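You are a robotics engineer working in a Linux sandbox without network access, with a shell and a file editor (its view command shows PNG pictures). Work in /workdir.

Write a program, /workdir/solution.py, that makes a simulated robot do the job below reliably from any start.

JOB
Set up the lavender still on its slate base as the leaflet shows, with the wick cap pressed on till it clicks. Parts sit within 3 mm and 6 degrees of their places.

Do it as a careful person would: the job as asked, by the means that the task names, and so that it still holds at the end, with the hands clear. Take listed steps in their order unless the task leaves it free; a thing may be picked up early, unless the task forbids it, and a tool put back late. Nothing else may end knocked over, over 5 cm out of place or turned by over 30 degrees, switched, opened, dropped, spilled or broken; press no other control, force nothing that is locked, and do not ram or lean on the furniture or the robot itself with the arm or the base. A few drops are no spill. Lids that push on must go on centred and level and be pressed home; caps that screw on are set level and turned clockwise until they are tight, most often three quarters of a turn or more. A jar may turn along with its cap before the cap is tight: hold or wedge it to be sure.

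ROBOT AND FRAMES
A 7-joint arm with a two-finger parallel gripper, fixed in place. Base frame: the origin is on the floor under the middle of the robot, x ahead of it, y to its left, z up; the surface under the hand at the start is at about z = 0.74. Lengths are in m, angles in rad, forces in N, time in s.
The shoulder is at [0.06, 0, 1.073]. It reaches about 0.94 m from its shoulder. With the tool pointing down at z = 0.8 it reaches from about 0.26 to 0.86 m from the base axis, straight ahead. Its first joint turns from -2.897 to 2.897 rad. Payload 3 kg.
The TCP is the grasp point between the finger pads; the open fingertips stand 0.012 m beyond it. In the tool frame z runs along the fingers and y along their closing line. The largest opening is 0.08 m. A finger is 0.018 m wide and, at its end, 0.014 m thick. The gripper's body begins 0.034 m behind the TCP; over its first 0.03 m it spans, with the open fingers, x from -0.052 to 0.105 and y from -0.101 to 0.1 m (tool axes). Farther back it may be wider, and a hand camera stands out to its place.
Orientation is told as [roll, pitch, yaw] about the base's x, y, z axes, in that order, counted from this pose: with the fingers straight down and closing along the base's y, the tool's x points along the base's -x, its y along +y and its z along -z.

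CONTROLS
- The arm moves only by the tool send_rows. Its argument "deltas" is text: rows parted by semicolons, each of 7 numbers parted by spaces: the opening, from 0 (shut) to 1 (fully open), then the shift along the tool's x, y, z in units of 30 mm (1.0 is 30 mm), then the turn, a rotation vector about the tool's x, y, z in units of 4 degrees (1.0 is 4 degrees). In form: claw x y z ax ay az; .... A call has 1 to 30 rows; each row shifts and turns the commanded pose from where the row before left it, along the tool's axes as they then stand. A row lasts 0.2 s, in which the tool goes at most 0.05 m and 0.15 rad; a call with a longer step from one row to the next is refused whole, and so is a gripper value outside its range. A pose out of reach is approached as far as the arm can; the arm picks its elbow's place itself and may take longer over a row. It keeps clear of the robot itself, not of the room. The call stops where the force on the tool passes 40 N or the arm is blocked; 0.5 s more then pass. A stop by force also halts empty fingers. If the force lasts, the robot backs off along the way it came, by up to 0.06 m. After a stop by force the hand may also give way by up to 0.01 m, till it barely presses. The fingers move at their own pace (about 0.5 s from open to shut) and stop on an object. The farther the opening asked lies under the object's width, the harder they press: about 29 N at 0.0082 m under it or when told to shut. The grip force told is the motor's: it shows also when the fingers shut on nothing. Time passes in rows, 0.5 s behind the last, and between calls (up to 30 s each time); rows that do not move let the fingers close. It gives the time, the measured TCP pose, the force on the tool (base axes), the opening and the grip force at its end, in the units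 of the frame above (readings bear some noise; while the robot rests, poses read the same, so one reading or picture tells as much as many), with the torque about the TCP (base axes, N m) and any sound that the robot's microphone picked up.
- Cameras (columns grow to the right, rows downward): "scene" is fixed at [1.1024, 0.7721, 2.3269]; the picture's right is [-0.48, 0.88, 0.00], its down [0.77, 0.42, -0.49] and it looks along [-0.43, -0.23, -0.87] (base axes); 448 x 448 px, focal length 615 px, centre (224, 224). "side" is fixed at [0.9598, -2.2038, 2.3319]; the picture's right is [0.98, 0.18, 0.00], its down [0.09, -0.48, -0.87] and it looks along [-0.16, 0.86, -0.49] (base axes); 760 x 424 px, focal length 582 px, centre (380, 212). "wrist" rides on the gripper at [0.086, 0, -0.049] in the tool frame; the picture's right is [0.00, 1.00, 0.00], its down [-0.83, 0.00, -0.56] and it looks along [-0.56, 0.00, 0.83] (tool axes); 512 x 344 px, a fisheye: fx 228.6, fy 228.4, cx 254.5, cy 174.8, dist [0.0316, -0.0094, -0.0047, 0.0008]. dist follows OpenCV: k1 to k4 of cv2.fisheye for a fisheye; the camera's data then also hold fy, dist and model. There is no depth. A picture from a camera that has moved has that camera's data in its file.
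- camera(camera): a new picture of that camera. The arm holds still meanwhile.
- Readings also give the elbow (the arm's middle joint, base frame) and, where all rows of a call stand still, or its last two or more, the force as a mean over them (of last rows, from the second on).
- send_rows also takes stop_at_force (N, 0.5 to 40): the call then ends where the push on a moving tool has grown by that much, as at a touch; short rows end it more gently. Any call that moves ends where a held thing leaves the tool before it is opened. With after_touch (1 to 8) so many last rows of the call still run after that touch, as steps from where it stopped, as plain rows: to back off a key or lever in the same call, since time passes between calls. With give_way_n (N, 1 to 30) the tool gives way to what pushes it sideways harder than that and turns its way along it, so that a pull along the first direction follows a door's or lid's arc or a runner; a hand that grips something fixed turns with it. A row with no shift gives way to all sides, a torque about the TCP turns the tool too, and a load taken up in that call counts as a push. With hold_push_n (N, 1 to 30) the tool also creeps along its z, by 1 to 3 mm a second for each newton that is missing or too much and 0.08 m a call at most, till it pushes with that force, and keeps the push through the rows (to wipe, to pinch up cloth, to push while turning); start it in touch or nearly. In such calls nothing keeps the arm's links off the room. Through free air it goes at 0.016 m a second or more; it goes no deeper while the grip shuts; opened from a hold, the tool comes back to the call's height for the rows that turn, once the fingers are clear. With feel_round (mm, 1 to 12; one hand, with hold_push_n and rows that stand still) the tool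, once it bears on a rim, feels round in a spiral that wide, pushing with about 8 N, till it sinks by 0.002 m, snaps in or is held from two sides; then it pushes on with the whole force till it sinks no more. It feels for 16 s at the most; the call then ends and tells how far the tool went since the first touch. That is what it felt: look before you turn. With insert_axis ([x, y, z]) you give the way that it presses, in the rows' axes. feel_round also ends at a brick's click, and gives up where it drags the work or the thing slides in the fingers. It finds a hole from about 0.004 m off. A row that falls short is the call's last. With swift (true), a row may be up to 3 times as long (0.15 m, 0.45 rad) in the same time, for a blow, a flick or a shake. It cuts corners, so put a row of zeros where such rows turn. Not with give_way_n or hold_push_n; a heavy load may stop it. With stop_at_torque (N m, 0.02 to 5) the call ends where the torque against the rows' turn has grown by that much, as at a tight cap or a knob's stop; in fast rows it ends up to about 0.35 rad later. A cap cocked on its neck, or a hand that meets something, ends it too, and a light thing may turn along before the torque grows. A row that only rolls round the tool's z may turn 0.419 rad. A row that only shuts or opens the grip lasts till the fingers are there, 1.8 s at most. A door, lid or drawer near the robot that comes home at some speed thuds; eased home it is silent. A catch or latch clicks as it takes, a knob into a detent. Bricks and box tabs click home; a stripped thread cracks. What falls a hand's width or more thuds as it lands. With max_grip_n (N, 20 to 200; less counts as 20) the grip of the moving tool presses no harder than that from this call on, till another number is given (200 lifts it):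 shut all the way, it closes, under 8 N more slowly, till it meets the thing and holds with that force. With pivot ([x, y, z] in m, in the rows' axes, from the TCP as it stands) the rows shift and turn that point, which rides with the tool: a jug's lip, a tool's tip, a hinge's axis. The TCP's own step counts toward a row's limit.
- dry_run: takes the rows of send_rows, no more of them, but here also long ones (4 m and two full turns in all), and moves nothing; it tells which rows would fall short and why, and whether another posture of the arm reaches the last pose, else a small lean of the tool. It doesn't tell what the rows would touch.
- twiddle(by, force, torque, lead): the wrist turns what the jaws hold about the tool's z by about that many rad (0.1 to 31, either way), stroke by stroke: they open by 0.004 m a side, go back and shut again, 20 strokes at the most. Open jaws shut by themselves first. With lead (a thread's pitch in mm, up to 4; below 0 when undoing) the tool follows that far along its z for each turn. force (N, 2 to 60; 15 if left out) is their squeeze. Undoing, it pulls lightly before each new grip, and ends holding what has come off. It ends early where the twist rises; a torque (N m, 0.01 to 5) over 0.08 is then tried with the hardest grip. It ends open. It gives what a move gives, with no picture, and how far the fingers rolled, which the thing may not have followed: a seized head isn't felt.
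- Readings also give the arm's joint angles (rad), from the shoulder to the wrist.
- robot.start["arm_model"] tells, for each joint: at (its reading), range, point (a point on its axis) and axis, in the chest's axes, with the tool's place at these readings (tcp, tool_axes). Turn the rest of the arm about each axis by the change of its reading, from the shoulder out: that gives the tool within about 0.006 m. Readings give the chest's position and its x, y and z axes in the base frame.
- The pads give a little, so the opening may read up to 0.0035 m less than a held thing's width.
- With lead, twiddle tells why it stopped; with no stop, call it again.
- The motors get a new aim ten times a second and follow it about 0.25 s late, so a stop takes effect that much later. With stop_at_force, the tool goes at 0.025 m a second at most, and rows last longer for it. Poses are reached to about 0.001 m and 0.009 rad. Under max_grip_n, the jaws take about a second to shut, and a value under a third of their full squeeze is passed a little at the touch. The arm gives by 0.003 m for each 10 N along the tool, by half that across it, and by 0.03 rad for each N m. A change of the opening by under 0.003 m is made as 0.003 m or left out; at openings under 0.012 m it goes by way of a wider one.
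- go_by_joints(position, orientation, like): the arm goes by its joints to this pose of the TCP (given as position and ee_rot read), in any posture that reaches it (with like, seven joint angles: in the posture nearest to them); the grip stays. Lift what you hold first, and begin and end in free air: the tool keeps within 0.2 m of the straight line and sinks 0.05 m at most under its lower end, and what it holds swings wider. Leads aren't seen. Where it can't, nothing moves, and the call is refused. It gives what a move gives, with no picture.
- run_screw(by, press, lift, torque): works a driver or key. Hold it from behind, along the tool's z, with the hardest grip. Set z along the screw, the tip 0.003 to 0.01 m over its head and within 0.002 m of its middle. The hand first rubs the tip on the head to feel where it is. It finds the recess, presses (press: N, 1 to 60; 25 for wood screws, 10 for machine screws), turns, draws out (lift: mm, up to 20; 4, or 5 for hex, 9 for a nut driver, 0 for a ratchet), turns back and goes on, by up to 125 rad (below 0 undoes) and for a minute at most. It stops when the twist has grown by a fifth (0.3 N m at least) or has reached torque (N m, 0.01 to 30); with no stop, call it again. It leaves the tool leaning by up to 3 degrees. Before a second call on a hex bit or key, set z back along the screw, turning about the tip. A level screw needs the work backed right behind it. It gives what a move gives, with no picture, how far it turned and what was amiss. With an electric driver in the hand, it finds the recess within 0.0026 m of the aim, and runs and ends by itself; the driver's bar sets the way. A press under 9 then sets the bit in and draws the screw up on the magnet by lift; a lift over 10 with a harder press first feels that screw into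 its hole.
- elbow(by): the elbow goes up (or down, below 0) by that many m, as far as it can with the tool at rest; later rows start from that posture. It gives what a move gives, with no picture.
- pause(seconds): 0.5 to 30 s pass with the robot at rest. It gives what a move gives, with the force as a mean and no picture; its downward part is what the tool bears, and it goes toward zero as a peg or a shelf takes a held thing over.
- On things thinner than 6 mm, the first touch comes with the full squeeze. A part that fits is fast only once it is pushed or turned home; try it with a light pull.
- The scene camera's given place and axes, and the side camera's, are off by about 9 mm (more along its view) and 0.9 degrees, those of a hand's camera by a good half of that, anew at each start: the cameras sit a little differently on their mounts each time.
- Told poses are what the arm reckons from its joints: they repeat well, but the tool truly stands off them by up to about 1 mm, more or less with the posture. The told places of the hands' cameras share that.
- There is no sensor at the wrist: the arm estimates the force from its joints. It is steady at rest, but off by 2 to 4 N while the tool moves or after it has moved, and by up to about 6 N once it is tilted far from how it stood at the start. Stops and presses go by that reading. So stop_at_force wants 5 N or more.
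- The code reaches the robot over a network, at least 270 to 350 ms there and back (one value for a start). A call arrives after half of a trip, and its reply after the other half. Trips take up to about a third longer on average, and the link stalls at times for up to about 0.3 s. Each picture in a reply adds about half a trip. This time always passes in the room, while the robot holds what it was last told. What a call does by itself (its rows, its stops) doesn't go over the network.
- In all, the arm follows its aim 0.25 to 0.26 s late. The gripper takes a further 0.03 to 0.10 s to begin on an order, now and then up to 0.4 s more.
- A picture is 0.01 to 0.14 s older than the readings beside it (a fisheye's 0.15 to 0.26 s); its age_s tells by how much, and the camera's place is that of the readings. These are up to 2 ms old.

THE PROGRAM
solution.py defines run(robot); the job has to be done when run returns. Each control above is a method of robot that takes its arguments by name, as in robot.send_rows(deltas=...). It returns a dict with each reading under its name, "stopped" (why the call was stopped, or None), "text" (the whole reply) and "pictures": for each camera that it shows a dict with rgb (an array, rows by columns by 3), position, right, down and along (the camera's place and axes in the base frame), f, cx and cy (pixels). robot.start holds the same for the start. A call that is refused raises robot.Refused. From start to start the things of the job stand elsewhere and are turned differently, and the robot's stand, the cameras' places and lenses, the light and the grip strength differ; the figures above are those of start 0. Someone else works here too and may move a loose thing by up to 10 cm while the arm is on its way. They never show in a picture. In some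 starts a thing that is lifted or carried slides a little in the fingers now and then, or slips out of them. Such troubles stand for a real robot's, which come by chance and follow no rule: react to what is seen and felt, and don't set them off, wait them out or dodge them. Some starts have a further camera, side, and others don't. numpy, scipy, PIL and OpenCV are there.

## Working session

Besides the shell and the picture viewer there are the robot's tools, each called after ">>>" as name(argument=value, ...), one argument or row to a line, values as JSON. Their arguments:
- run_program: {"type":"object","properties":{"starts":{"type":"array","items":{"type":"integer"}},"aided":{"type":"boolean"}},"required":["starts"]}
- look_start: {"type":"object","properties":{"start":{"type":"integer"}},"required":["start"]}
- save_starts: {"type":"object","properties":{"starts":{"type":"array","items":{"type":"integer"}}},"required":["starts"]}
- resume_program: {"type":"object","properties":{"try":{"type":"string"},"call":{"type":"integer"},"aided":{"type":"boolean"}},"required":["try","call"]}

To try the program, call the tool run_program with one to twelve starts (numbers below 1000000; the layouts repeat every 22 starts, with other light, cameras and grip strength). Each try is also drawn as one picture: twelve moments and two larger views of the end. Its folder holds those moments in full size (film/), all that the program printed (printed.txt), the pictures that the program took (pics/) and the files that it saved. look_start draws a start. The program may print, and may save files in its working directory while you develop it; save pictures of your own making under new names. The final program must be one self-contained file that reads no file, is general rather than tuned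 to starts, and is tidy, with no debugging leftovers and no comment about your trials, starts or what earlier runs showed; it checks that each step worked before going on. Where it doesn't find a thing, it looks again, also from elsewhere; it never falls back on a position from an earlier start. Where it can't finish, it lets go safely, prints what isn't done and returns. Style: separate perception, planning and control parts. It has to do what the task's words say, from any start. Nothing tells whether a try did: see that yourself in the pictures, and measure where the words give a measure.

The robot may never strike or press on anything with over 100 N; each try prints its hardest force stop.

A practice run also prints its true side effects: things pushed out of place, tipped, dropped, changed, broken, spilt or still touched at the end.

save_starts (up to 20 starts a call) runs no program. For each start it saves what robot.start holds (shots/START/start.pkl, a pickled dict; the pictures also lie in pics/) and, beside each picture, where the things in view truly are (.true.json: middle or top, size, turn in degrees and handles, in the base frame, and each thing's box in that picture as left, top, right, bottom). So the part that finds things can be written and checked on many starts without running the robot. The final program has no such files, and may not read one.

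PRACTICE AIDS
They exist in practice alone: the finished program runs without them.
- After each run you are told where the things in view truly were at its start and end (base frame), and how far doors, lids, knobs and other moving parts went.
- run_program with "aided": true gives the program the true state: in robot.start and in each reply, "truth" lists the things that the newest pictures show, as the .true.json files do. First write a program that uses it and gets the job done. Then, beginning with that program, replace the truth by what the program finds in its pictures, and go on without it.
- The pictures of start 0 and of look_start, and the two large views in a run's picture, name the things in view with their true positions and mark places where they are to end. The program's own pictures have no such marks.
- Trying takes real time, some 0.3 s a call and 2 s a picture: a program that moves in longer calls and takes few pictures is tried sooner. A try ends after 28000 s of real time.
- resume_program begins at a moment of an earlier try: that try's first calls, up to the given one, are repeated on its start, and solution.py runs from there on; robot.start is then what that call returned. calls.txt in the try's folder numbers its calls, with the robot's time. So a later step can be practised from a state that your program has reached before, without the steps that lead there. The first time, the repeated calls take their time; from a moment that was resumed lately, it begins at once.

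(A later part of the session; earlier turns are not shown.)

```bash
cd /workdir/dev/src; cat a_base.py b1_shapes.py b2_parts.py
```

```text
"""Sets up the lavender still on its slate base, step by step as the leaflet shows.

The parts of this file: geometry, models of the things, perception (hand camera only),
planning, control, and the job itself. Poses are 4 x 4 matrices; lengths are in m
unless a table says mm.
"""
import contextlib
import copy
import functools
import itertools
from collections import Counter, defaultdict
from dataclasses import dataclass, replace

import cv2
import numpy as np
from scipy import ndimage
from scipy.optimize import least_squares
from scipy.spatial import ConvexHull, Delaunay, cKDTree
from scipy.spatial.transform import Rotation

MM = 0.001
UP = np.array([0.0, 0.0, 1.0])
TABLE_LEVEL = 0.74


class Trouble(Exception):
    """Something didn't go as planned. `spot` is where to look, if not under the hand."""

    def __init__(self, what, spot=None):
        super().__init__(what)
        self.spot = spot


class Blocked(Trouble):
    """The hand or the arm met something on its way."""


# ======================================================================================
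# Geometry
# ======================================================================================

def pose(position=(0, 0, 0), rotvec=(0, 0, 0)):
    result = np.eye(4)
    result[:3, :3] = Rotation.from_rotvec(rotvec).as_matrix()
    result[:3, 3] = position
    return result


def upright(position, yaw=0.0):
    return pose(position, (0, 0, yaw))


def spin(angle):
    return pose(rotvec=(0, 0, angle))


def tip(angle):
    return pose(rotvec=(0, angle, 0))


def inverse(frame):
    result = np.eye(4)
    result[:3, :3] = frame[:3, :3].T
    result[:3, 3] = -frame[:3, 3] @ frame[:3, :3]
    return result


def apply(frame, points):
    return np.asarray(points) @ frame[:3, :3].T + frame[:3, 3]


def shifted(frame, shift):
    result = frame.copy()
    result[:3, 3] += shift
    return result


def raised(frame, height):
    return shifted(frame, height * UP)


def turned(frame, rotvec, centre):
    """The frame after a turn (base axes) about this point."""
    return pose(centre, rotvec) @ shifted(frame, -np.asarray(centre))


def rotvec_of(frame):
    return Rotation.from_matrix(frame[:3, :3]).as_rotvec()


def yaw_of(frame):
    return np.arctan2(frame[1, 0] - frame[0, 1], frame[0, 0] + frame[1, 1])


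def tilt_of(frame):
    return np.arccos(np.clip(frame[2, 2], -1, 1))


def gap(first, second):
    return np.linalg.norm(first[:3, 3] - second[:3, 3])


def level_gap(first, second):
    return np.linalg.norm(first[:2, 3] - second[:2, 3])


def angle_between(first, second):
    return np.linalg.norm(rotvec_of(inverse(first) @ second))


def wrapped(angle, period=2 * np.pi):
    return (angle + period / 2) % period - period / 2


def unit(vectors):
    return vectors / np.maximum(np.linalg.norm(vectors, axis=-1, keepdims=True), 1e-12)


def heading(angle):
    return np.stack([np.cos(angle), np.sin(angle), np.zeros_like(angle)], -1)


def grid(*axes):
    return np.stack(np.meshgrid(*axes, indexing="ij"), -1)


# ======================================================================================
# Models of the things (tables in mm, from the middle of each thing's foot)
# ======================================================================================

SPACING = 2.5 * MM


def steps_between(first, last, spacing=SPACING):
    first, last = np.asarray(first, float), np.asarray(last, float)
    return np.linspace(first, last, int(np.linalg.norm(last - first) / spacing) + 2)


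class Lathe:
    """A solid of revolution about an upright axis, from its (radius, height) corners."""

    CELL = 0.25 * MM

    def __init__(self, colour, corners, at=(0, 0)):
        self.colour = colour
        self.origin = np.array([*at, 0]) * MM
        self.corners = corners = np.array(corners, float) * MM
        count = max(24, int(2 * np.pi * corners[:, 0].max() / SPACING))
        outward = heading(np.linspace(0, 2 * np.pi, count + 1))
        sides = unit(np.roll(corners, -1, 0) - corners)
        faces = sides[:, ::-1] * [1, -1]
        sharp = np.sum(sides * np.roll(sides, 1, 0), 1) < np.cos(0.6)
        blended = unit(faces + np.roll(faces, 1, 0))

        def swept(section):
            return section[:, None, :1] * outward + section[:, None, 1:] * UP

        self.patches, self.creases = [], []
        for this, following in enumerate(np.roll(range(len(corners)), -1)):
            if corners[this, 0] + corners[following, 0] == 0:
                continue
            section = steps_between(corners[this], corners[following])
            ends = [faces[this] if sharp[k] else blended[k] for k in (this, following)]
            normals = unit(np.linspace(*ends, len(section)))
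            self.patches.append((self.origin + swept(section), swept(normals)))
            if sharp[this] and corners[this, 0] > 0:
                circle = self.origin + swept(section[:1])[0, 1:]
                self.creases.append((circle, np.cross(UP, outward[1:])))
        self.low = corners.min(0) - 2 * MM
        filled = np.zeros(((corners.max(0) + 2 * MM - self.low) / self.CELL).astype(int), np.uint8)
        polygon = np.where(corners[:, :1] == 0, corners - [2 * MM, 0], corners)
        cv2.fillPoly(filled, [np.rint((polygon - self.low)[:, ::-1] / self.CELL).astype(int)], 1)
        self.core = ndimage.distance_transform_edt(filled) * self.CELL > 0.7 * MM

    def holds(self, points):
        local = points - self.origin
        section = np.stack([np.hypot(local[:, 0], local[:, 1]), local[:, 2]], 1)
        index = np.rint((section - self.low) / self.CELL).astype(int)
        return self.core[tuple(np.clip(index, 0, np.array(self.core.shape) - 1).T)]


class Tube:
    """A round bar along a path."""

    def __init__(self, colour, path, radius):
        self.colour, self.radius = colour, radius * MM
        path = np.array(path, float) * MM
        reach = np.r_[0, np.cumsum(np.linalg.norm(np.diff(path, axis=0), axis=1))]

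        def resampled(spacing):
            marks = steps_between(0, reach[-1], spacing)
            return np.stack([np.interp(marks, reach, axis) for axis in path.T], 1)

        spine = resampled(SPACING)
        along = unit(np.gradient(spine, axis=0))
        least_used = np.eye(3)[np.abs(along).max(0).argmin()]
        first = unit(np.cross(along, least_used))
        angles = np.linspace(0, 2 * np.pi, 21)[:, None]
        normals = (first[:, None] * np.cos(angles)
                   + np.cross(along, first)[:, None] * np.sin(angles))
        points = spine[:, None] + self.radius * normals
        self.patches = [(points, normals)]
        self.creases = [(points[k, 1:], np.cross(along[k], normals[k, 1:])) for k in (0, -1)]
        self.spine = cKDTree(resampled(MM))
        self.low = path.min(0) - self.radius - 3 * MM
        empty = np.ones(self.cells(path.max(0) + self.radius + 3 * MM), bool)
        empty[tuple(self.cells(self.spine.data).T)] = False
        self.close = ndimage.distance_transform_edt(empty) < radius + 1.3

    def cells(self, points):
        return ((points - self.low) / MM).astype(int)

    def holds(self, points):
        held = self.close[tuple(np.clip(self.cells(points), 0, np.array(self.close.shape) - 1).T)]
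        distance, index = self.spine.query(points[held])
        held[held] = (distance < self.radius - 0.45 * MM) & (index > 0) & (index < self.spine.n - 1)
        return held


class Block:
    """A box between two corners, leaning back about the x axis by `lean`."""

    def __init__(self, colour, low, high, lean=0.0, spacing=2 * SPACING):
        self.colour = colour
        self.low, self.high = np.array(low) * MM, np.array(high) * MM
        self.axes = Rotation.from_euler("x", lean).as_matrix()
        points = grid(*(steps_between(*ends, spacing) for ends in zip(self.low, self.high)))
        points = points @ self.axes
        self.patches, self.creases = [], []
        for axis, direction in enumerate(self.axes):
            for end, sign in ((0, -1), (-1, 1)):
                face = np.take(points, end, axis)
                self.patches.append((face, np.broadcast_to(sign * direction, face.shape)))
            for first, second in itertools.product((0, -1), repeat=2):
                line = np.moveaxis(points, axis, 0)[:, first, second]
                self.creases.append((line, np.broadcast_to(direction, line.shape)))

    def holds(self, points):
        local = points @ self.axes.T
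        return np.all((local > self.low + 0.45 * MM) & (local < self.high - 0.45 * MM), 1)


class Shape:
    """A rigid thing made of solids. It looks the same again after a turn by `period`
    about its upright axis (0: after any turn) and, if `reversible`, upside down."""

    def __init__(self, *solids, period=0.0, reversible=False):
        self.solids, self.period, self.reversible = solids, period, reversible
        points, normals, colours, links = [], [], [], []
        for solid in solids:
            for patch, facing in solid.patches:
                index = len(colours) + np.arange(patch[..., 0].size).reshape(patch.shape[:2])
                links += [np.stack([index[1:].ravel(), index[:-1].ravel()], 1),
                          np.stack([index[:, 1:].ravel(), index[:, :-1].ravel()], 1)]
                points.append(patch.reshape(-1, 3))
                normals.append(facing.reshape(-1, 3))
                colours += [solid.colour] * index.size
        self.points, self.normals = np.concatenate(points), np.concatenate(normals)
        self.colours, self.links = np.array(colours), np.concatenate(links)
        creases = [crease for solid in solids for crease in solid.creases]
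        self.crease_points, self.crease_lines = map(np.concatenate, zip(*creases))
        self.spacing = np.linalg.norm(np.diff(self.points[self.links], axis=1), axis=2).max()
        self.low, self.high = self.points.min(0), self.points.max(0)
        self.middle = (self.low + self.high) / 2 * UP
        self.radius = np.linalg.norm(self.points[:, :2], axis=1).max()
        self.extent = np.linalg.norm(self.points - self.middle, axis=1).max()
        self.sparse = thinned(self.points, max(self.radius / 16, 4 * MM))
        self.cloud = self.points[thinned(self.points, SPACING)]
        self.tree = cKDTree(self.cloud)
        self.hull = self.points[ConvexHull(self.points).vertices]

    @functools.cache
    def turns(self):
        return np.array([spin(angle) for angle in np.arange(0, 6.28, self.period or np.radians(12))])

    @functools.cache
    def symmetries(self):
        """The motions after which the thing is the same again."""
        flipped = turned(np.eye(4), (0, np.pi, 0), self.middle) @ self.turns()
        return np.concatenate([self.turns(), flipped][:1 + self.reversible])

    def resting(self, attitude):
        """The thing's frame when it is turned so and touches z = 0, its middle over the origin."""
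        x, y, _ = apply(attitude, self.middle)
        return shifted(attitude, (-x, -y, -apply(attitude, self.hull)[:, 2].min()))

    @functools.cache
    def stable_tilts(self, roll=0.0):
        """The tilts at which the thing comes to rest, each with how far from it the thing
        still falls back."""
        tilts = np.radians(np.arange(181))
        hull = apply(spin(roll), self.hull - self.cloud.mean(0))
        heights = np.array([-apply(tip(tilt), hull)[:, 2].min() for tilt in tilts])
        peaks = tilts[heights == ndimage.maximum_filter1d(heights, 7, mode="mirror")]
        dips = tilts[heights == ndimage.minimum_filter1d(heights, 15, mode="mirror")]
        dips = dips[dips < 2] if self.reversible else dips
        return [(tilt, np.abs(peaks - tilt).min()) for tilt in dips]

    @functools.cache
    def fallen_rests(self):
        """The thing's frames when it lies on z = 0 otherwise than on its foot. A round
        thing may also balance on its widest part."""
        rolls = (np.pi / 2, -np.pi / 2) if self.period else (0.0,)
        attitudes = [(tilt, roll) for roll in rolls for tilt, _ in self.stable_tilts(roll) if tilt > 1]
        if not self.period and all(abs(tilt - np.pi / 2) > 0.1 for tilt, _ in attitudes):
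            attitudes.append((np.pi / 2, 0.0))
        return [self.resting(tip(tilt) @ spin(roll)) for tilt, roll in attitudes]

    def blocks(self, starts, directions):
        """Which of these rays run through the thing."""
        with np.errstate(divide="ignore", invalid="ignore"):
            planes = (np.array([self.low, self.high])[:, None] - starts) / directions
        enter = np.maximum(planes.min(0).max(1), 0.5 * MM)
        length = np.maximum(np.nan_to_num(planes.max(0).min(1) - enter), 0)
        counts = np.ceil(length / (1.5 * MM)).astype(int)
        ray = np.repeat(np.arange(len(starts)), counts)
        step = np.arange(len(ray)) - np.repeat(np.cumsum(counts) - counts, counts)
        samples = starts[ray] + (enter[ray] + step * 1.5 * MM)[:, None] * directions[ray]
        blocked = np.zeros(len(starts), bool)
        for solid in self.solids:
            blocked[ray[solid.holds(samples)]] = True
        return blocked

    def edges(self, eye):
        """Points of the creases and contours as seen from `eye`, hidden ones too, each
        with the direction across its edge."""
        facing = np.sum(self.normals * (eye - self.points), 1)
        first, second = self.links[facing[self.links[:, 0]] * facing[self.links[:, 1]] < 0].T
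        share = (facing[first] / (facing[first] - facing[second]))[:, None]
        points = self.points[first] * (1 - share) + self.points[second] * share
        across = self.normals[first] * (1 - share) + self.normals[second] * share
        crease_across = np.cross(self.crease_lines, eye - self.crease_points)
        return (np.concatenate([points, self.crease_points]),
                unit(np.concatenate([across, crease_across])))


def thinned(points, cell):
    """Indices that keep one point in each cell of this size."""
    return np.unique(np.floor(points / cell).astype(int), axis=0, return_index=True)[1]


class Body:
    """A shape at a pose."""

    def __init__(self, shape, frame):
        self.shape, self.frame = shape, frame
        self.middle = apply(frame, shape.middle)
        self.stands = tilt_of(frame) < 0.01

    def moved(self, change):
        """The body after a shift and a turn (base axes) about its middle."""
        return Body(self.shape, shifted(turned(self.frame, change[3:], self.middle), change[:3]))

    def blocks(self, starts, directions):
        back = inverse(self.frame)
        return self.shape.blocks(apply(back, starts), directions @ back[:3, :3].T)

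    def cloud(self):
        return apply(self.frame, self.shape.cloud)

    def rolled(self, rotvec):
        """The body after a turn (base axes) about its bulk, resting as low as before."""
        body = Body(self.shape, turned(self.frame, rotvec, self.cloud().mean(0)))
        return Body(self.shape, raised(body.frame, self.footprint[0, 2] - body.footprint[0, 2]))

    def lies_like(self, other):
        """Whether the two bodies rest on the same side."""
        return ((self.frame @ self.shape.symmetries())[:, 2, :3] @ other.frame[2, :3]).max() > 0.95

    def same_as(self, other):
        return (np.linalg.norm(self.middle - other.middle) < MM and self.lies_like(other)
                and abs(self.frame[:3, 2] @ other.frame[:3, 2] - 1) < 0.01)

    def runs_into(self, other):
        """Whether the two bodies would take up the same space."""
        shape = self.shape
        inner = (shape.points - 2.5 * MM * shape.normals)[shape.sparse]
        inner = apply(inverse(other.frame) @ self.frame, inner)
        return np.any([solid.holds(inner) for solid in other.shape.solids], 0).mean() > 0.04

    def footprint(self):
        """The corners of the body's outline as seen from above, at the level of its foot."""
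        corners = apply(self.frame, self.shape.hull)
        corners[:, 2] = corners[:, 2].min()
        return corners[ConvexHull(corners[:, :2]).vertices]

    def covers(self, points):
        """Which points lie within the footprint."""
        sides = np.roll(self.footprint, -1, 0) - self.footprint
        return (np.cross(sides, points[:, None] - self.footprint)[..., 2] >= 0).all(1)

    def probes(self):
        """Points on the lower part of the skin, most on what shows from above, and points
        just off it; each with the skin's colour."""
        shape, up = self.shape, self.frame[2, :3]
        points, normals = shape.points[shape.sparse], shape.normals[shape.sparse]
        exposed = ~shape.blocks(points + MM * normals, np.broadcast_to(up + 1e-6, points.shape))
        exposed &= apply(self.frame, points)[:, 2] < 0.12
        weights = np.cumsum((0.25 + (normals @ up).clip(-0.25)) * exposed)
        chosen = np.searchsorted(weights, np.linspace(0, weights[-1], 82)[1:-1])
        colours = shape.colours[shape.sparse][chosen]
        aside = points[chosen] + 10 * MM * normals[chosen]
        free = shape.tree.query(aside)[0] > 8 * MM
        return ((apply(self.frame, points[chosen]), colours),
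                (apply(self.frame, aside[free]), colours[free]))


def disc(radius, low, high):
    return [(0, low), (radius, low), (radius, high), (0, high)]


def hoop(inner, outer, low, high):
    return [(inner, low), (outer, low), (outer, high), (inner, high)]


def cup(inner, outer, low, floor, high):
    return [(0, low), (outer, low), (outer, high), (inner, high), (inner, floor), (0, floor)]

def bends(corners, radius):
    """A path through these corners with each one rounded off to this radius."""
    corners = np.array(corners, float)
    path = [corners[0]]
    for before, corner, after in zip(corners, corners[1:], corners[2:]):
        back, onward = unit(before - corner), unit(after - corner)
        half = np.arccos(back @ onward) / 2
        centre = corner + unit(back + onward) * radius / np.sin(half)
        ends = [corner + side * radius / np.tan(half) - centre for side in (back, onward)]
        path += list(centre + radius * unit(np.linspace(*ends, 12)))
    return path + [corners[-1]]


def helix(radius, low, high, turns):
    angles = np.linspace(-2 * np.pi * turns, 0, 200)
    return radius * heading(angles) + np.linspace(low, high, 200)[:, None] * UP


LUGS = 48 * heading(np.radians([90, 210, 330]))
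FLAME, DROP = np.array([[-72.5, 0, 0], [72.5, 0, 0]])
HOLES = np.concatenate([FLAME + LUGS, DROP + LUGS])

SLATE = Shape(Block("grey", (-150, -70, 0), (150, 70, 18)),
              *(Lathe("grey", hoop(4.5, 7.7, 17, 18.3), at=hole[:2]) for hole in HOLES),
              Lathe("brass", hoop(21.5, 25.5, 17, 22), at=FLAME[:2]),
              Lathe("grey", hoop(21.5, 25.5, 17, 22), at=DROP[:2]), period=2 * np.pi)
BURNER = Shape(Lathe("brass", [(0, 0), (20, 0), (20, 19.5), (18, 22), (8.8, 22), (8, 29), (0, 29)]))
BEAKER = Shape(Lathe("grey", cup(17, 20, 0, 3, 42)))
CAP = Shape(Lathe("grey", [(0, 0), (13, 0), (13, 16.2), (3, 18), (3, 25.3), (0, 25.3)]))
LEG = Shape(Lathe("black", disc(7, 11, 61)),
            Lathe("grey", [(0, 0), (2.8, 0), (4, 2), (4, 70), (2.8, 72), (0, 72)]), reversible=True)
RING = Shape(Lathe("black", hoop(44.6, 50.5, 0, 14)),
             *(Lathe("black", disc(10, 0, 14), at=lug[:2]) for lug in LUGS),
             period=2 * np.pi / 3, reversible=True)
BOILER = Shape(Lathe("copper", [(0, 0), (43, 0), (43, 8), (51, 8), (53.5, 22), (54, 34),
                                (49.6, 44.7), (41.5, 54.5), (28, 59), (28, 74), (24.3, 74),
                                (24.3, 55), (0, 55)]))
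BUCKET = Shape(Lathe("copper", [(0, 0), (43, 0), (43, 8), (51, 8), (51, 70), (47.7, 70),
                                (47.7, 12), (0, 12)]))
COLUMN = Shape(Lathe("copper", [(0, 0), (22.7, 0), (22.7, 9.5), (28, 9.5), (28, 52), (24.3, 52),
                                (24.3, 14), (0, 14)]))
CARTRIDGE = Shape(Lathe("grey", disc(22, 0, 20.4)),
                  Lathe("purple", [(0, 20), (20.7, 20), (19, 24.4), (0, 24.4)]))
HEAD = Shape(Lathe("copper", [(0, 0), (22.7, 0), (22.7, 9.5), (28, 9.5), (30, 20), (29.3, 28.7),
                              (24, 37.3), (16, 43), (9.4, 46), (0, 46)]),
             Lathe("brass", cup(5.8, 9.4, 45, 46, 60)))
COIL = Shape(Tube("copper", helix(41.5, 3.4, 49.6, 4), 3.4),
             Tube("copper", helix(41.5, 3.4, 3.4, 1), 3.4),
             Tube("copper", [(41.5, 0, 49.6), (0, 0, 55.1)], 3.4),
             Lathe("brass", cup(5.8, 9.4, 54.6, 72, 86)), period=2 * np.pi)
PIPE_PATH = bends([(-72.5, 0, 70), (-72.5, 0, 110), (72.5, 0, 55), (72.5, 0, 0)], 14)
PIPE = Shape(Tube("copper", PIPE_PATH, 5), Tube("wood", [(-24.6, 0, 91.8), (14.5, 0, 77)], 9),
             period=2 * np.pi)
RACK = Shape(Block("wood", (-62, -42, 0), (62, 42, 20)), period=np.pi)
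STAND = Shape(Block("wood", (-92, -25, -12), (92, 25, 0)),
              Block("wood", (-83, -10.5, -1), (-62, 10.5, 70)),
              Lathe("wood", disc(11, 69, 84), at=FLAME[:2]),
              Lathe("wood", disc(11, -1, 14), at=DROP[:2]), period=2 * np.pi)
PIPE_IN_STAND = Shape(*PIPE.solids, *STAND.solids, period=2 * np.pi)
LEAFLET = Shape(Block("grey", (-210, 0, 6), (210, 4, 305), lean=0.5, spacing=10 * MM),
                period=2 * np.pi)
# How high over the table the things stand that are laid out in a holder.
FOOT_HEIGHTS = {LEG: 9 * MM, PIPE_IN_STAND: 12 * MM}

# The hand, in the tool's frame; a finger's y counts from its pad.
FINGER = Shape(Block("black", (-10, 0, -10), (10, 15, 12), spacing=SPACING),
               Block("grey", (-11, 0, -22), (11, 22, -9)),
               Block("grey", (-12, 0, -36), (12, 29, -21)))
PALM = Shape(Block("grey", (-32, -103, -105), (32, 103, -34), spacing=7 * MM),
             Block("grey", (-54, -18, -90), (-20, 18, -34), spacing=7 * MM),
             Block("grey", (70, -18, -75), (107, 18, -34), spacing=7 * MM),
             Block("grey", (20, -18, -120), (95, 18, -70), spacing=7 * MM))

CAMERA_MOUNT = pose((0.086, 0, -0.0494), Rotation.from_matrix(
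    [[0, -0.8265, -0.563], [1, 0, 0], [0, -0.563, 0.8265]]).as_rotvec())
PALM_ROWS = 24
FINGER_ROW = 240
LENS_CIRCLE = 255


def fingers(tool, opening):
    return [Body(FINGER, tool @ spin(turn) @ pose((0, opening / 2, 0))) for turn in (0, np.pi)]
```

```bash
cd /workdir/dev/src; cat c1_see.py c2_cal.py c3_find.py
```

```text
# ======================================================================================
# Perception
# ======================================================================================

class View:
    """A picture of the hand camera, with the tool's pose and the opening at that time."""

    def __init__(self, picture, tool, opening, mount):
        self.tool, self.opening = tool, opening
        self.camera = tool @ mount
        self.focal = np.array([picture["f"], picture.get("fy", picture["f"])])
        self.centre = np.array([picture["cx"], picture["cy"]])
        self.distortion = np.r_[picture["dist"][::-1], 1]
        self.rgb = cv2.GaussianBlur(np.asarray(picture["rgb"], np.float32), (0, 0), 0.6)
        self.size = np.array(self.rgb.shape[1::-1])
        dx, dy = (cv2.Sobel(self.rgb, -1, *order, scale=1 / 8) for order in ((1, 0), (0, 1)))
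        tensor = np.stack([dx * dx - dy * dy, 2 * dx * dy], -1).sum(2)
        power = (dx * dx + dy * dy).sum(2)
        self.grain = max(np.sqrt(np.percentile(power[40:240, 100:400], 20)), 1.0)
        self.ridges = tensor / (power[..., None] + (4 * self.grain) ** 2)

    @property
    def eye(self):
        return self.camera[:3, 3]

    def project(self, points, camera=None):
        local = apply(inverse(self.camera if camera is None else camera), points)
        off_axis = np.maximum(np.hypot(local[..., 0], local[..., 1]), 1e-9)
        angle = np.minimum(np.arctan2(off_axis, local[..., 2]), 1.6)
        scale = angle * np.polyval(self.distortion, angle ** 2) / off_axis
        return self.centre + self.focal * local[..., :2] * scale[..., None]

    def shows(self, pixels):
        """Which pixels lie in the picture, inside the lens's circle and off the palm."""
        inside = np.all((pixels > 3) & (pixels < self.size - [4, PALM_ROWS]), -1)
        return inside & (np.linalg.norm(pixels - self.centre, axis=-1) < LENS_CIRCLE)

    def sees(self, points, bodies):
        """Which points neither these bodies nor the fingers hide."""
        seen = self.shows(self.project(points))
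        for body in [*bodies, *fingers(self.tool, self.opening)]:
            seen[seen] = ~body.blocks(points[seen], unit(self.eye - points[seen]))
        return seen


def sample(image, pixels, smooth=cv2.INTER_LINEAR):
    """The image's values at an array of (column, row) places."""
    places = pixels.reshape(-1, 2).astype(np.float32)
    count = len(places)
    places = np.resize(places, (count // 4096 + 1, min(4096, count + 1), 2))
    values = cv2.remap(image, places, None, smooth, borderMode=cv2.BORDER_REPLICATE)
    channels = image.shape[2:]
    return values.reshape(-1, *channels)[:count].reshape(*pixels.shape[:-1], *channels)


class Outline:
    """The edges of a body that a view should show, in the body's own frame."""

    def __init__(self, view, body, others=(), cell=1.5):
        self.view = view
        eye = apply(inverse(body.frame), view.eye)
        points, across = body.shape.edges(eye)
        placed = apply(body.frame, points)
        seen = np.flatnonzero(view.sees(placed, [body, *others]))
        seen = seen[thinned(view.project(placed[seen]), cell)]
        self.points, self.across = points[seen], across[seen]
        self.pixels = view.project(placed[seen])
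        self.normals = unit(view.project(apply(body.frame, self.points + 1e-4 * self.across))
                            - self.pixels)
        rays = unit(self.points - eye)
        covered = [body.shape.blocks(self.points + side * 1.3 * MM * self.across - 0.2 * rays, rays)
                   for side in (1, -1)]
        self.outer = covered[0] != covered[1]
        self.weights = np.where(self.outer, 1.0, 0.5)

    def agreement(self, pixels):
        """How well the picture's edges run along the outline, were it at these pixels."""
        x, y = self.normals.T
        ridges = sample(self.view.ridges, pixels)
        return (ridges[..., 0] * (x * x - y * y) + ridges[..., 1] * 2 * x * y) @ self.weights

    def measure(self, frame, reach):
        """For each point: how far (px) the picture's nearest edge lies from it, and how
        clear that edge is (0 to 1)."""
        pixels = self.view.project(apply(frame, self.points))
        offsets = np.arange(-reach - 0.75, reach + 1, 0.5)
        colours = sample(self.view.rgb, pixels[:, None] + offsets[:, None] * self.normals[:, None],
                         cv2.INTER_CUBIC)
        slope = np.linalg.norm(np.diff(colours, axis=1), axis=2) / 0.5
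        before, middle, after = slope[:, :-2], slope[:, 1:-1], slope[:, 2:]
        places = offsets[1:-2] + 0.25
        peaks = middle * ((middle >= before) & (middle > after))
        best = np.argmax(np.sqrt(peaks) * np.exp(-(places / reach) ** 2), 1)
        before, peak, after = (array[np.arange(len(best)), best] for array in (before, peaks, after))
        fine = 0.25 * (after - before) / np.maximum(2 * peak - before - after, 1e-6)
        clarity = peak ** 2 / (peak ** 2 + (4 * self.view.grain) ** 2)
        return places[best] + np.clip(fine, -0.25, 0.25), clarity


def pixel_rates(outline, body):
    """How the outline's pixels move with each of the six changes of `Body.moved`."""
    here = outline.view.project(apply(body.frame, outline.points))
    return np.stack([outline.view.project(apply(body.moved(change).frame, outline.points)) - here
                     for change in 1e-4 * np.eye(6)], -1) / 1e-4


def shifts_within(reach, step, rise=0.0):
    marks = np.arange(-reach, reach + step / 2, step)
    heights = np.linspace(-rise, rise, 1 + 2 * int(np.ceil(rise / step / 2)))
    shifts = grid(marks, marks, heights).reshape(-1, 3)
    return shifts[np.linalg.norm(shifts[:, :2], axis=1) < reach + step / 2]


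def search(body, views, shifts, others=()):
    """The one of these shifts at which the pictures' edges agree best with the body."""
    score, weight = np.zeros(len(shifts)), 1e-6
    for view in views:
        outline = Outline(view, body, others, cell=3)
        if len(outline.points):
            points = apply(body.frame, outline.points)
            score += outline.agreement(view.project(points + shifts[:, None]))
            weight += outline.weights.sum()
    best = score.argmax()
    return Body(body.shape, shifted(body.frame, shifts[best])), score[best] / weight


def refine(body, views, leeway, others=(), reaches=(3, 2, 1.5, 1.5)):
    """Moves the body, within the leeway of the six changes, onto the pictures' edges.
    Gives it back with the share of its outer edges that the pictures show."""
    start, change, leeway = body, np.zeros(6), np.asarray(leeway, float)
    for round_, reach in enumerate(reaches):
        if round_ % 2 == 0:
            outlines = [Outline(view, body, others) for view in views]
            outlines = [outline for outline in outlines if len(outline.points)]
            if not outlines:
                return start, 0.0
        rates = np.concatenate([np.einsum("pi,pik->pk", o.normals, pixel_rates(o, body))
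                                for o in outlines]) * leeway
        misses, clarity = map(np.concatenate, zip(*(o.measure(body.frame, reach) for o in outlines)))
        trust = clarity * np.concatenate([o.weights for o in outlines])
        step = np.zeros(6)
        for _ in range(6):
            weights = trust / (1 + ((misses - rates @ step) / (0.3 * reach)) ** 2) ** 2 / 4
            step = np.linalg.solve((rates.T * weights) @ rates + np.eye(6),
                                   (rates.T * weights) @ misses - change)
        change += step
        body = start.moved(change * leeway)
    outer = np.concatenate([o.outer for o in outlines])
    shown = clarity * (np.abs(misses - rates @ step) < 0.9)
    return body, shown[outer].sum() / max(outer.sum(), 20)


def calibrate(views, slate):
    """Fits the camera's mount to the slate's holes as these views show them. Gives the
    mount, the slate, and how far (px) the views still disagree."""
    holes = (HOLES + [0, 0, 18.3]) * MM
    sightings = []
    for view in views:
        guess, _ = search(slate, [view], shifts_within(12 * MM, MM, rise=6 * MM))
        fitted, shown = refine(guess, [view], [5 * MM] * 3 + [0.02] * 3, reaches=(4, 3, 2, 1.5, 1.5))
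        points = apply(fitted.frame, holes)
        seen = view.sees(points, []) & (shown > 0.4)
        sightings.append((view, holes[seen], view.project(points[seen])))

    def misses(unknown):
        mount = CAMERA_MOUNT @ pose(unknown[:3], unknown[3:6])
        frame = upright(unknown[6:9], unknown[9])
        return np.concatenate([(view.project(apply(frame, points), view.tool @ mount) - pixels).ravel()
                               for view, points, pixels in sightings] + [unknown[:6] * 20])

    start = np.r_[np.zeros(6), slate.frame[:3, 3], yaw_of(slate.frame)]
    fit = least_squares(misses, start, x_scale=MM, loss="soft_l1", f_scale=0.5)
    spread = fit.fun.std() if len(fit.fun) > 40 else np.inf
    return (CAMERA_MOUNT @ pose(fit.x[:3], fit.x[3:6]),
            Body(SLATE, upright(fit.x[6:9], fit.x[9])), spread)


# Brightness, red over green and green over blue (logarithms, counted from the table top's)
# of each colour: their usual values and their spreads.
COLOURS = {
    "copper": ((-1.2, 0.78, 0.42), (0.8, 0.28, 0.28)),
    "brass": ((-1.1, 0.28, 0.82), (0.6, 0.14, 0.28)),
    "purple": ((-0.8, 0.22, -0.92), (0.5, 0.14, 0.22)),
    "black": ((-2.3, 0.07, -0.03), (0.6, 0.16, 0.22)),
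    "grey": ((-0.4, -0.11, -0.22), (0.7, 0.07, 0.09)),
    "wood": ((-0.8, 0.18, 0.21), (0.45, 0.07, 0.09)),
    "table": ((-0.1, 0.00, 0.00), (0.45, 0.035, 0.04)),
}


# Qualities of a fit: enough to search no further, to go by, to keep believing in a thing,
# to look closer.
CERTAIN, SURE, PLAUSIBLE, WORTH_A_LOOK = 0.58, 0.4, 0.3, 0.18


def tint(rgb):
    """The cubic term undoes the camera's flattening of highlights."""
    levels = np.log(np.maximum(rgb, 0) + 8) + 0.55 * (rgb / 255) ** 3
    red, green, blue = np.moveaxis(levels, -1, 0)
    return np.stack([green, red - green, green - blue], -1)


def table_tint(views):
    """The tint of the table top, as the commonest one in the middle of the pictures."""
    tints = np.concatenate([tint(view.rgb[60:230:4, 150:360:4]).reshape(-1, 3) for view in views])
    tints = tints[tints[:, 0] > np.percentile(tints[:, 0], 40)]
    middle = np.median(tints, 0)
    for width in (0.2, 0.1, 0.06, 0.06):
        middle = np.median(tints[np.linalg.norm((tints - middle)[:, 1:], axis=1) < width], 0)
    return middle


def colour_odds(view, table):
    """For each colour, an image of how likely (0 to 255) each pixel is to show it."""
    tints = tint(view.rgb) - table
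    odds = {name: np.exp(-0.5 * (((tints - usual) / spread) ** 2).sum(-1)) / np.prod(spread)
            for name, (usual, spread) in COLOURS.items()}
    total = sum(odds.values()) + 0.1
    return {name: (255 * value / total).astype(np.uint8) for name, value in odds.items()}


def colour_share(body, views, others=()):
    """How far the body has its own colours in the pictures, and the table round it not."""
    shape, inside, outside = body.shape, [np.zeros(1)], [np.zeros(1)]
    points, colours = apply(body.frame, shape.points[shape.sparse]), shape.colours[shape.sparse]
    normals = shape.normals[shape.sparse] @ body.frame[:3, :3].T
    round_it = body.footprint + 8 * MM * unit((body.footprint - body.middle) * [1, 1, 0])
    for view in views:
        seen = np.sum(normals * unit(view.eye - points), 1) > 0.4
        seen[seen] = view.sees(points[seen], [body, *others])
        for colour in set(colours[seen]):
            pixels = view.project(points[seen & (colours == colour)])
            inside.append(sample(view.odds[colour], pixels) / 255)
        bare = view.sees(round_it, [])
        for other in (body, *others):
            bare &= ~other.blocks(np.tile(view.eye, (len(bare), 1)), unit(round_it - view.eye))
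        outside.append(sample(view.odds[shape.solids[0].colour], view.project(round_it[bare])) / 255)
    return np.concatenate(inside).mean() * (1 - np.concatenate(outside).mean())


def unexplained(view, bodies):
    """The view with the colours toned down where these bodies account for them. A grey
    body doesn't account for what is much brighter than most of it. The leaflet is printed
    with pictures of the parts, so it accounts for any colour."""
    brightness = tint(view.rgb)[..., 0]
    explained = {name: np.zeros(brightness.shape, bool) for name in COLOURS}
    for body in bodies:
        points = apply(body.frame, body.shape.points)
        pixels = view.project(points)
        for colour in set(body.shape.colours):
            chosen = view.shows(pixels) & (body.shape.colours == colour)
            if not chosen.any():
                continue
            spots = np.ones(brightness.shape, np.uint8)
            spots[tuple(pixels[chosen, ::-1].astype(int).T)] = 0
            distance = np.linalg.norm(points[chosen] - view.eye, axis=1).mean()
            radius = 1.5 + 0.8 * body.shape.spacing * view.focal[0] / distance
            covered = cv2.distanceTransform(spots, cv2.DIST_L2, 3) < radius
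            if colour == "grey" and body.shape is not LEAFLET:
                covered &= brightness < np.median(brightness[covered]) + 0.35
            for name in COLOURS if body.shape is LEAFLET else [colour]:
                explained[name] |= covered
    rest = copy.copy(view)
    rest.odds = {name: np.where(explained[name], odds // 3, odds) for name, odds in view.odds.items()}
    return rest


class ColourVolume:
    """The space over a stretch of the table, with the colours that the views agree on."""

    CELL, LAYER, LAYERS = 4 * MM, 8 * MM, 16

    def __init__(self, views, middle, reach, level):
        self.level, self.matches = level, {}
        self.places = grid(*(np.arange(at - reach, at + reach, self.CELL) for at in middle[:2]))
        layers = [self.layer(views, level + self.LAYER * (index + 0.5))
                  for index in range(self.LAYERS)]
        self.colours = dict(zip(COLOURS, zip(*layers)))

    def layer(self, views, height):
        cells = np.insert(self.places, 2, height, axis=2)
        votes, voters = 0, 0.3
        for view in views:
            pixels = view.project(cells)
            seen = view.shows(pixels) & (pixels[..., 1] < FINGER_ROW)
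            votes += seen * np.array([sample(view.odds[name], pixels) for name in COLOURS], "f4")
            voters += seen
        return (votes / 255 / voters).astype(np.float32) ** 2

    def match(self, probes, yaw):
        """Over the stretch: how well a thing's colours fill it and end at its skin."""
        score = np.zeros(self.places.shape[:2], np.float32)
        for (points, colours), weight in zip(probes, (1.0, -0.8)):
            for point, colour in zip(apply(spin(yaw), points), colours):
                index = np.clip(int(point[2] / self.LAYER), 0, self.LAYERS - 1)
                shift = np.c_[np.eye(2), -np.rint(point[1::-1] / self.CELL)]
                score += weight / len(points) * cv2.warpAffine(
                    self.colours[colour][index], shift, score.shape[::-1], flags=cv2.INTER_NEAREST)
        return score

    def peaks(self, model, yaws):
        """The likeliest frames for a body that is given as it would rest at the origin."""
        probes, score, best_yaw = model.probes(), -1, 0
        for yaw in yaws:
            match = self.match(probes, yaw)
            score, best_yaw = np.maximum(score, match), np.where(match > score, yaw, best_yaw)
        near_table = ndimage.uniform_filter(self.colours["table"][0], 60) > 0.1
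        peaks = (score == ndimage.maximum_filter(score, 7)) & (score > 0.01) & near_table
        order = np.argsort(-score[peaks])[:200]
        return [upright((*place, self.level), yaw) @ model.frame
                for place, yaw in zip(self.places[peaks][order], best_yaw[peaks][order])]

    def candidates(self, model, count, taken, yaws=None):
        """The likeliest bodies of this model that keep clear of the taken ones."""
        key = model.shape, model.frame.tobytes()
        if key not in self.matches:
            period, radius = turning(model)
            every = np.arange(0, period + 1e-6, 8 * MM / radius)
            self.matches[key] = self.peaks(model, every if yaws is None else yaws)
        bodies = (Body(model.shape, frame) for frame in self.matches[key])
        return list(itertools.islice((body for body in bodies if has_room(body, taken)), count))


def turning(body):
    """After what turn about the vertical the body looks the same, and how far out it reaches."""
    if np.linalg.norm(body.frame[:2, 2]) < 0.01:
        return body.shape.period, body.shape.radius
    return np.pi * (2 - body.shape.reversible), body.shape.extent


def laid_out(shape):
    return Body(shape, upright(FOOT_HEIGHTS.get(shape, 0.0) * UP))


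def has_room(body, others):
    """Whether the body is within the arm's reach and has its bit of table to itself."""
    if not 0.2 < np.linalg.norm(body.middle[:2]) < 1.05:
        return False
    inner = 0.6 * body.footprint + 0.4 * body.middle
    return not any(other.covers(inner).any() for other in others)


def nearest_views(views, body, count):
    """The views that show the body largest."""
    showing = [view for view in views if view.sees(body.middle[None], [])[0]]
    return sorted(showing, key=lambda view: np.linalg.norm(view.eye - body.middle))[:count]


def around(frame, bodies):
    """The bodies that may hide something at this pose from a camera above it."""
    return [body for body in bodies if level_gap(body.frame, frame) < body.shape.extent + 0.15]


def settle(body, views, reach, others=(), turn=None):
    """Fits a body that rests within `reach` and `turn` of where it is thought to be. Gives
    it back with the fit's quality (0 to 1)."""
    period, radius = turning(body)
    turn = min(period / 2, 1.5 * reach / radius if turn is None else turn)
    turns = np.linspace(-turn, turn, 1 + 2 * int(turn * radius / (2.5 * MM)))
    shifts = shifts_within(reach, max(reach / 8, MM))
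    body, _ = best_of(search(body.moved(angle * np.eye(6)[5]), views, shifts, others)
                      for angle in turns)
    body, shown = refine(body, views, [5 * MM, 5 * MM, 0, 0, 0, 0.1 * bool(period)], others)
    return body, shown * np.sqrt(colour_share(body, views, others))


def weigh(body, views, others):
    """Fits a body that colours suggest, either way round; it counts less if only one view
    shows it."""
    ways = [body, body.rolled(np.pi * UP)][:1 + (turning(body)[0] > 4)]
    turn = np.pi if body.shape is RING else None
    views = nearest_views(views, body, 3)
    body, quality = best_of(settle(way, views, 8 * MM, others, turn) for way in ways)
    return body, quality * len(nearest_views(views, body, 2)) / 2


def best_of(fits):
    return max(fits, key=lambda fit: fit[1], default=(None, 0.0))


def marks_shown(slate, views):
    """How much brighter the white marks round the slate's holes are than the holes."""
    circle = heading(np.linspace(0, 2 * np.pi, 8, endpoint=False))
    marks = (HOLES[:, None] + 18 * UP + np.array([6, 13])[:, None, None, None] * circle) * MM
    marks = apply(slate.frame, marks)
    inner, outer = np.mean([sample(view.rgb, view.project(marks)).mean((1, 2, 3))
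                            for view in views], 0)
    return inner - outer


def find_slate(volume, views):
    slate, quality = best_of(settle(body, nearest_views(views, body, 2), reach, turn=0.15)
                             for body in volume.candidates(laid_out(SLATE), 3, [])
                             for reach in (16 * MM, 40 * MM, 56 * MM))
    if quality < 0.25:
        return None
    ways = [Body(SLATE, slate.frame @ spin(turn)) for turn in (0, np.pi)]
    return max(ways, key=lambda way: marks_shown(way, nearest_views(views, way, 3)))


def find_leaflet(volume, views, taken):
    """The leaflet leans at the back of the table, facing the robot."""
    facing = np.arange(-1.5, 0, 0.04)
    fits = [(body, 0) for body in volume.candidates(laid_out(LEAFLET), 6, taken, facing)]
    for _ in range(2):
        fits = [settle(body, nearest_views(views, body, 3), 40 * MM, taken, turn=0.12)
                for body, _ in fits]
    leaflet, quality = best_of(fits)
    return leaflet if quality > 0.3 else None


def find_parts(volume, views, wanted, taken):
    """Finds things of the wanted shapes that stand as they are laid out, the surest first,
    each on a spot of its own. Also gives the fits that were too poor to go by."""
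    wanted, found, fits = list(wanted), [], {}
    while True:
        options = []
        for shape in set(wanted):
            for body in volume.candidates(laid_out(shape), 3 if shape.period else 12, taken + found):
                key = shape, *body.middle
                if key not in fits:
                    fits[key] = weigh(body, views, taken + found)
                options.append(fits[key])
        options = [fit for fit in options if has_room(fit[0], taken + found)]
        body, quality = best_of(options)
        if quality < SURE:
            return found, options
        body.quality = quality  # DEV
        found.append(body)
        wanted.remove(body.shape)
```

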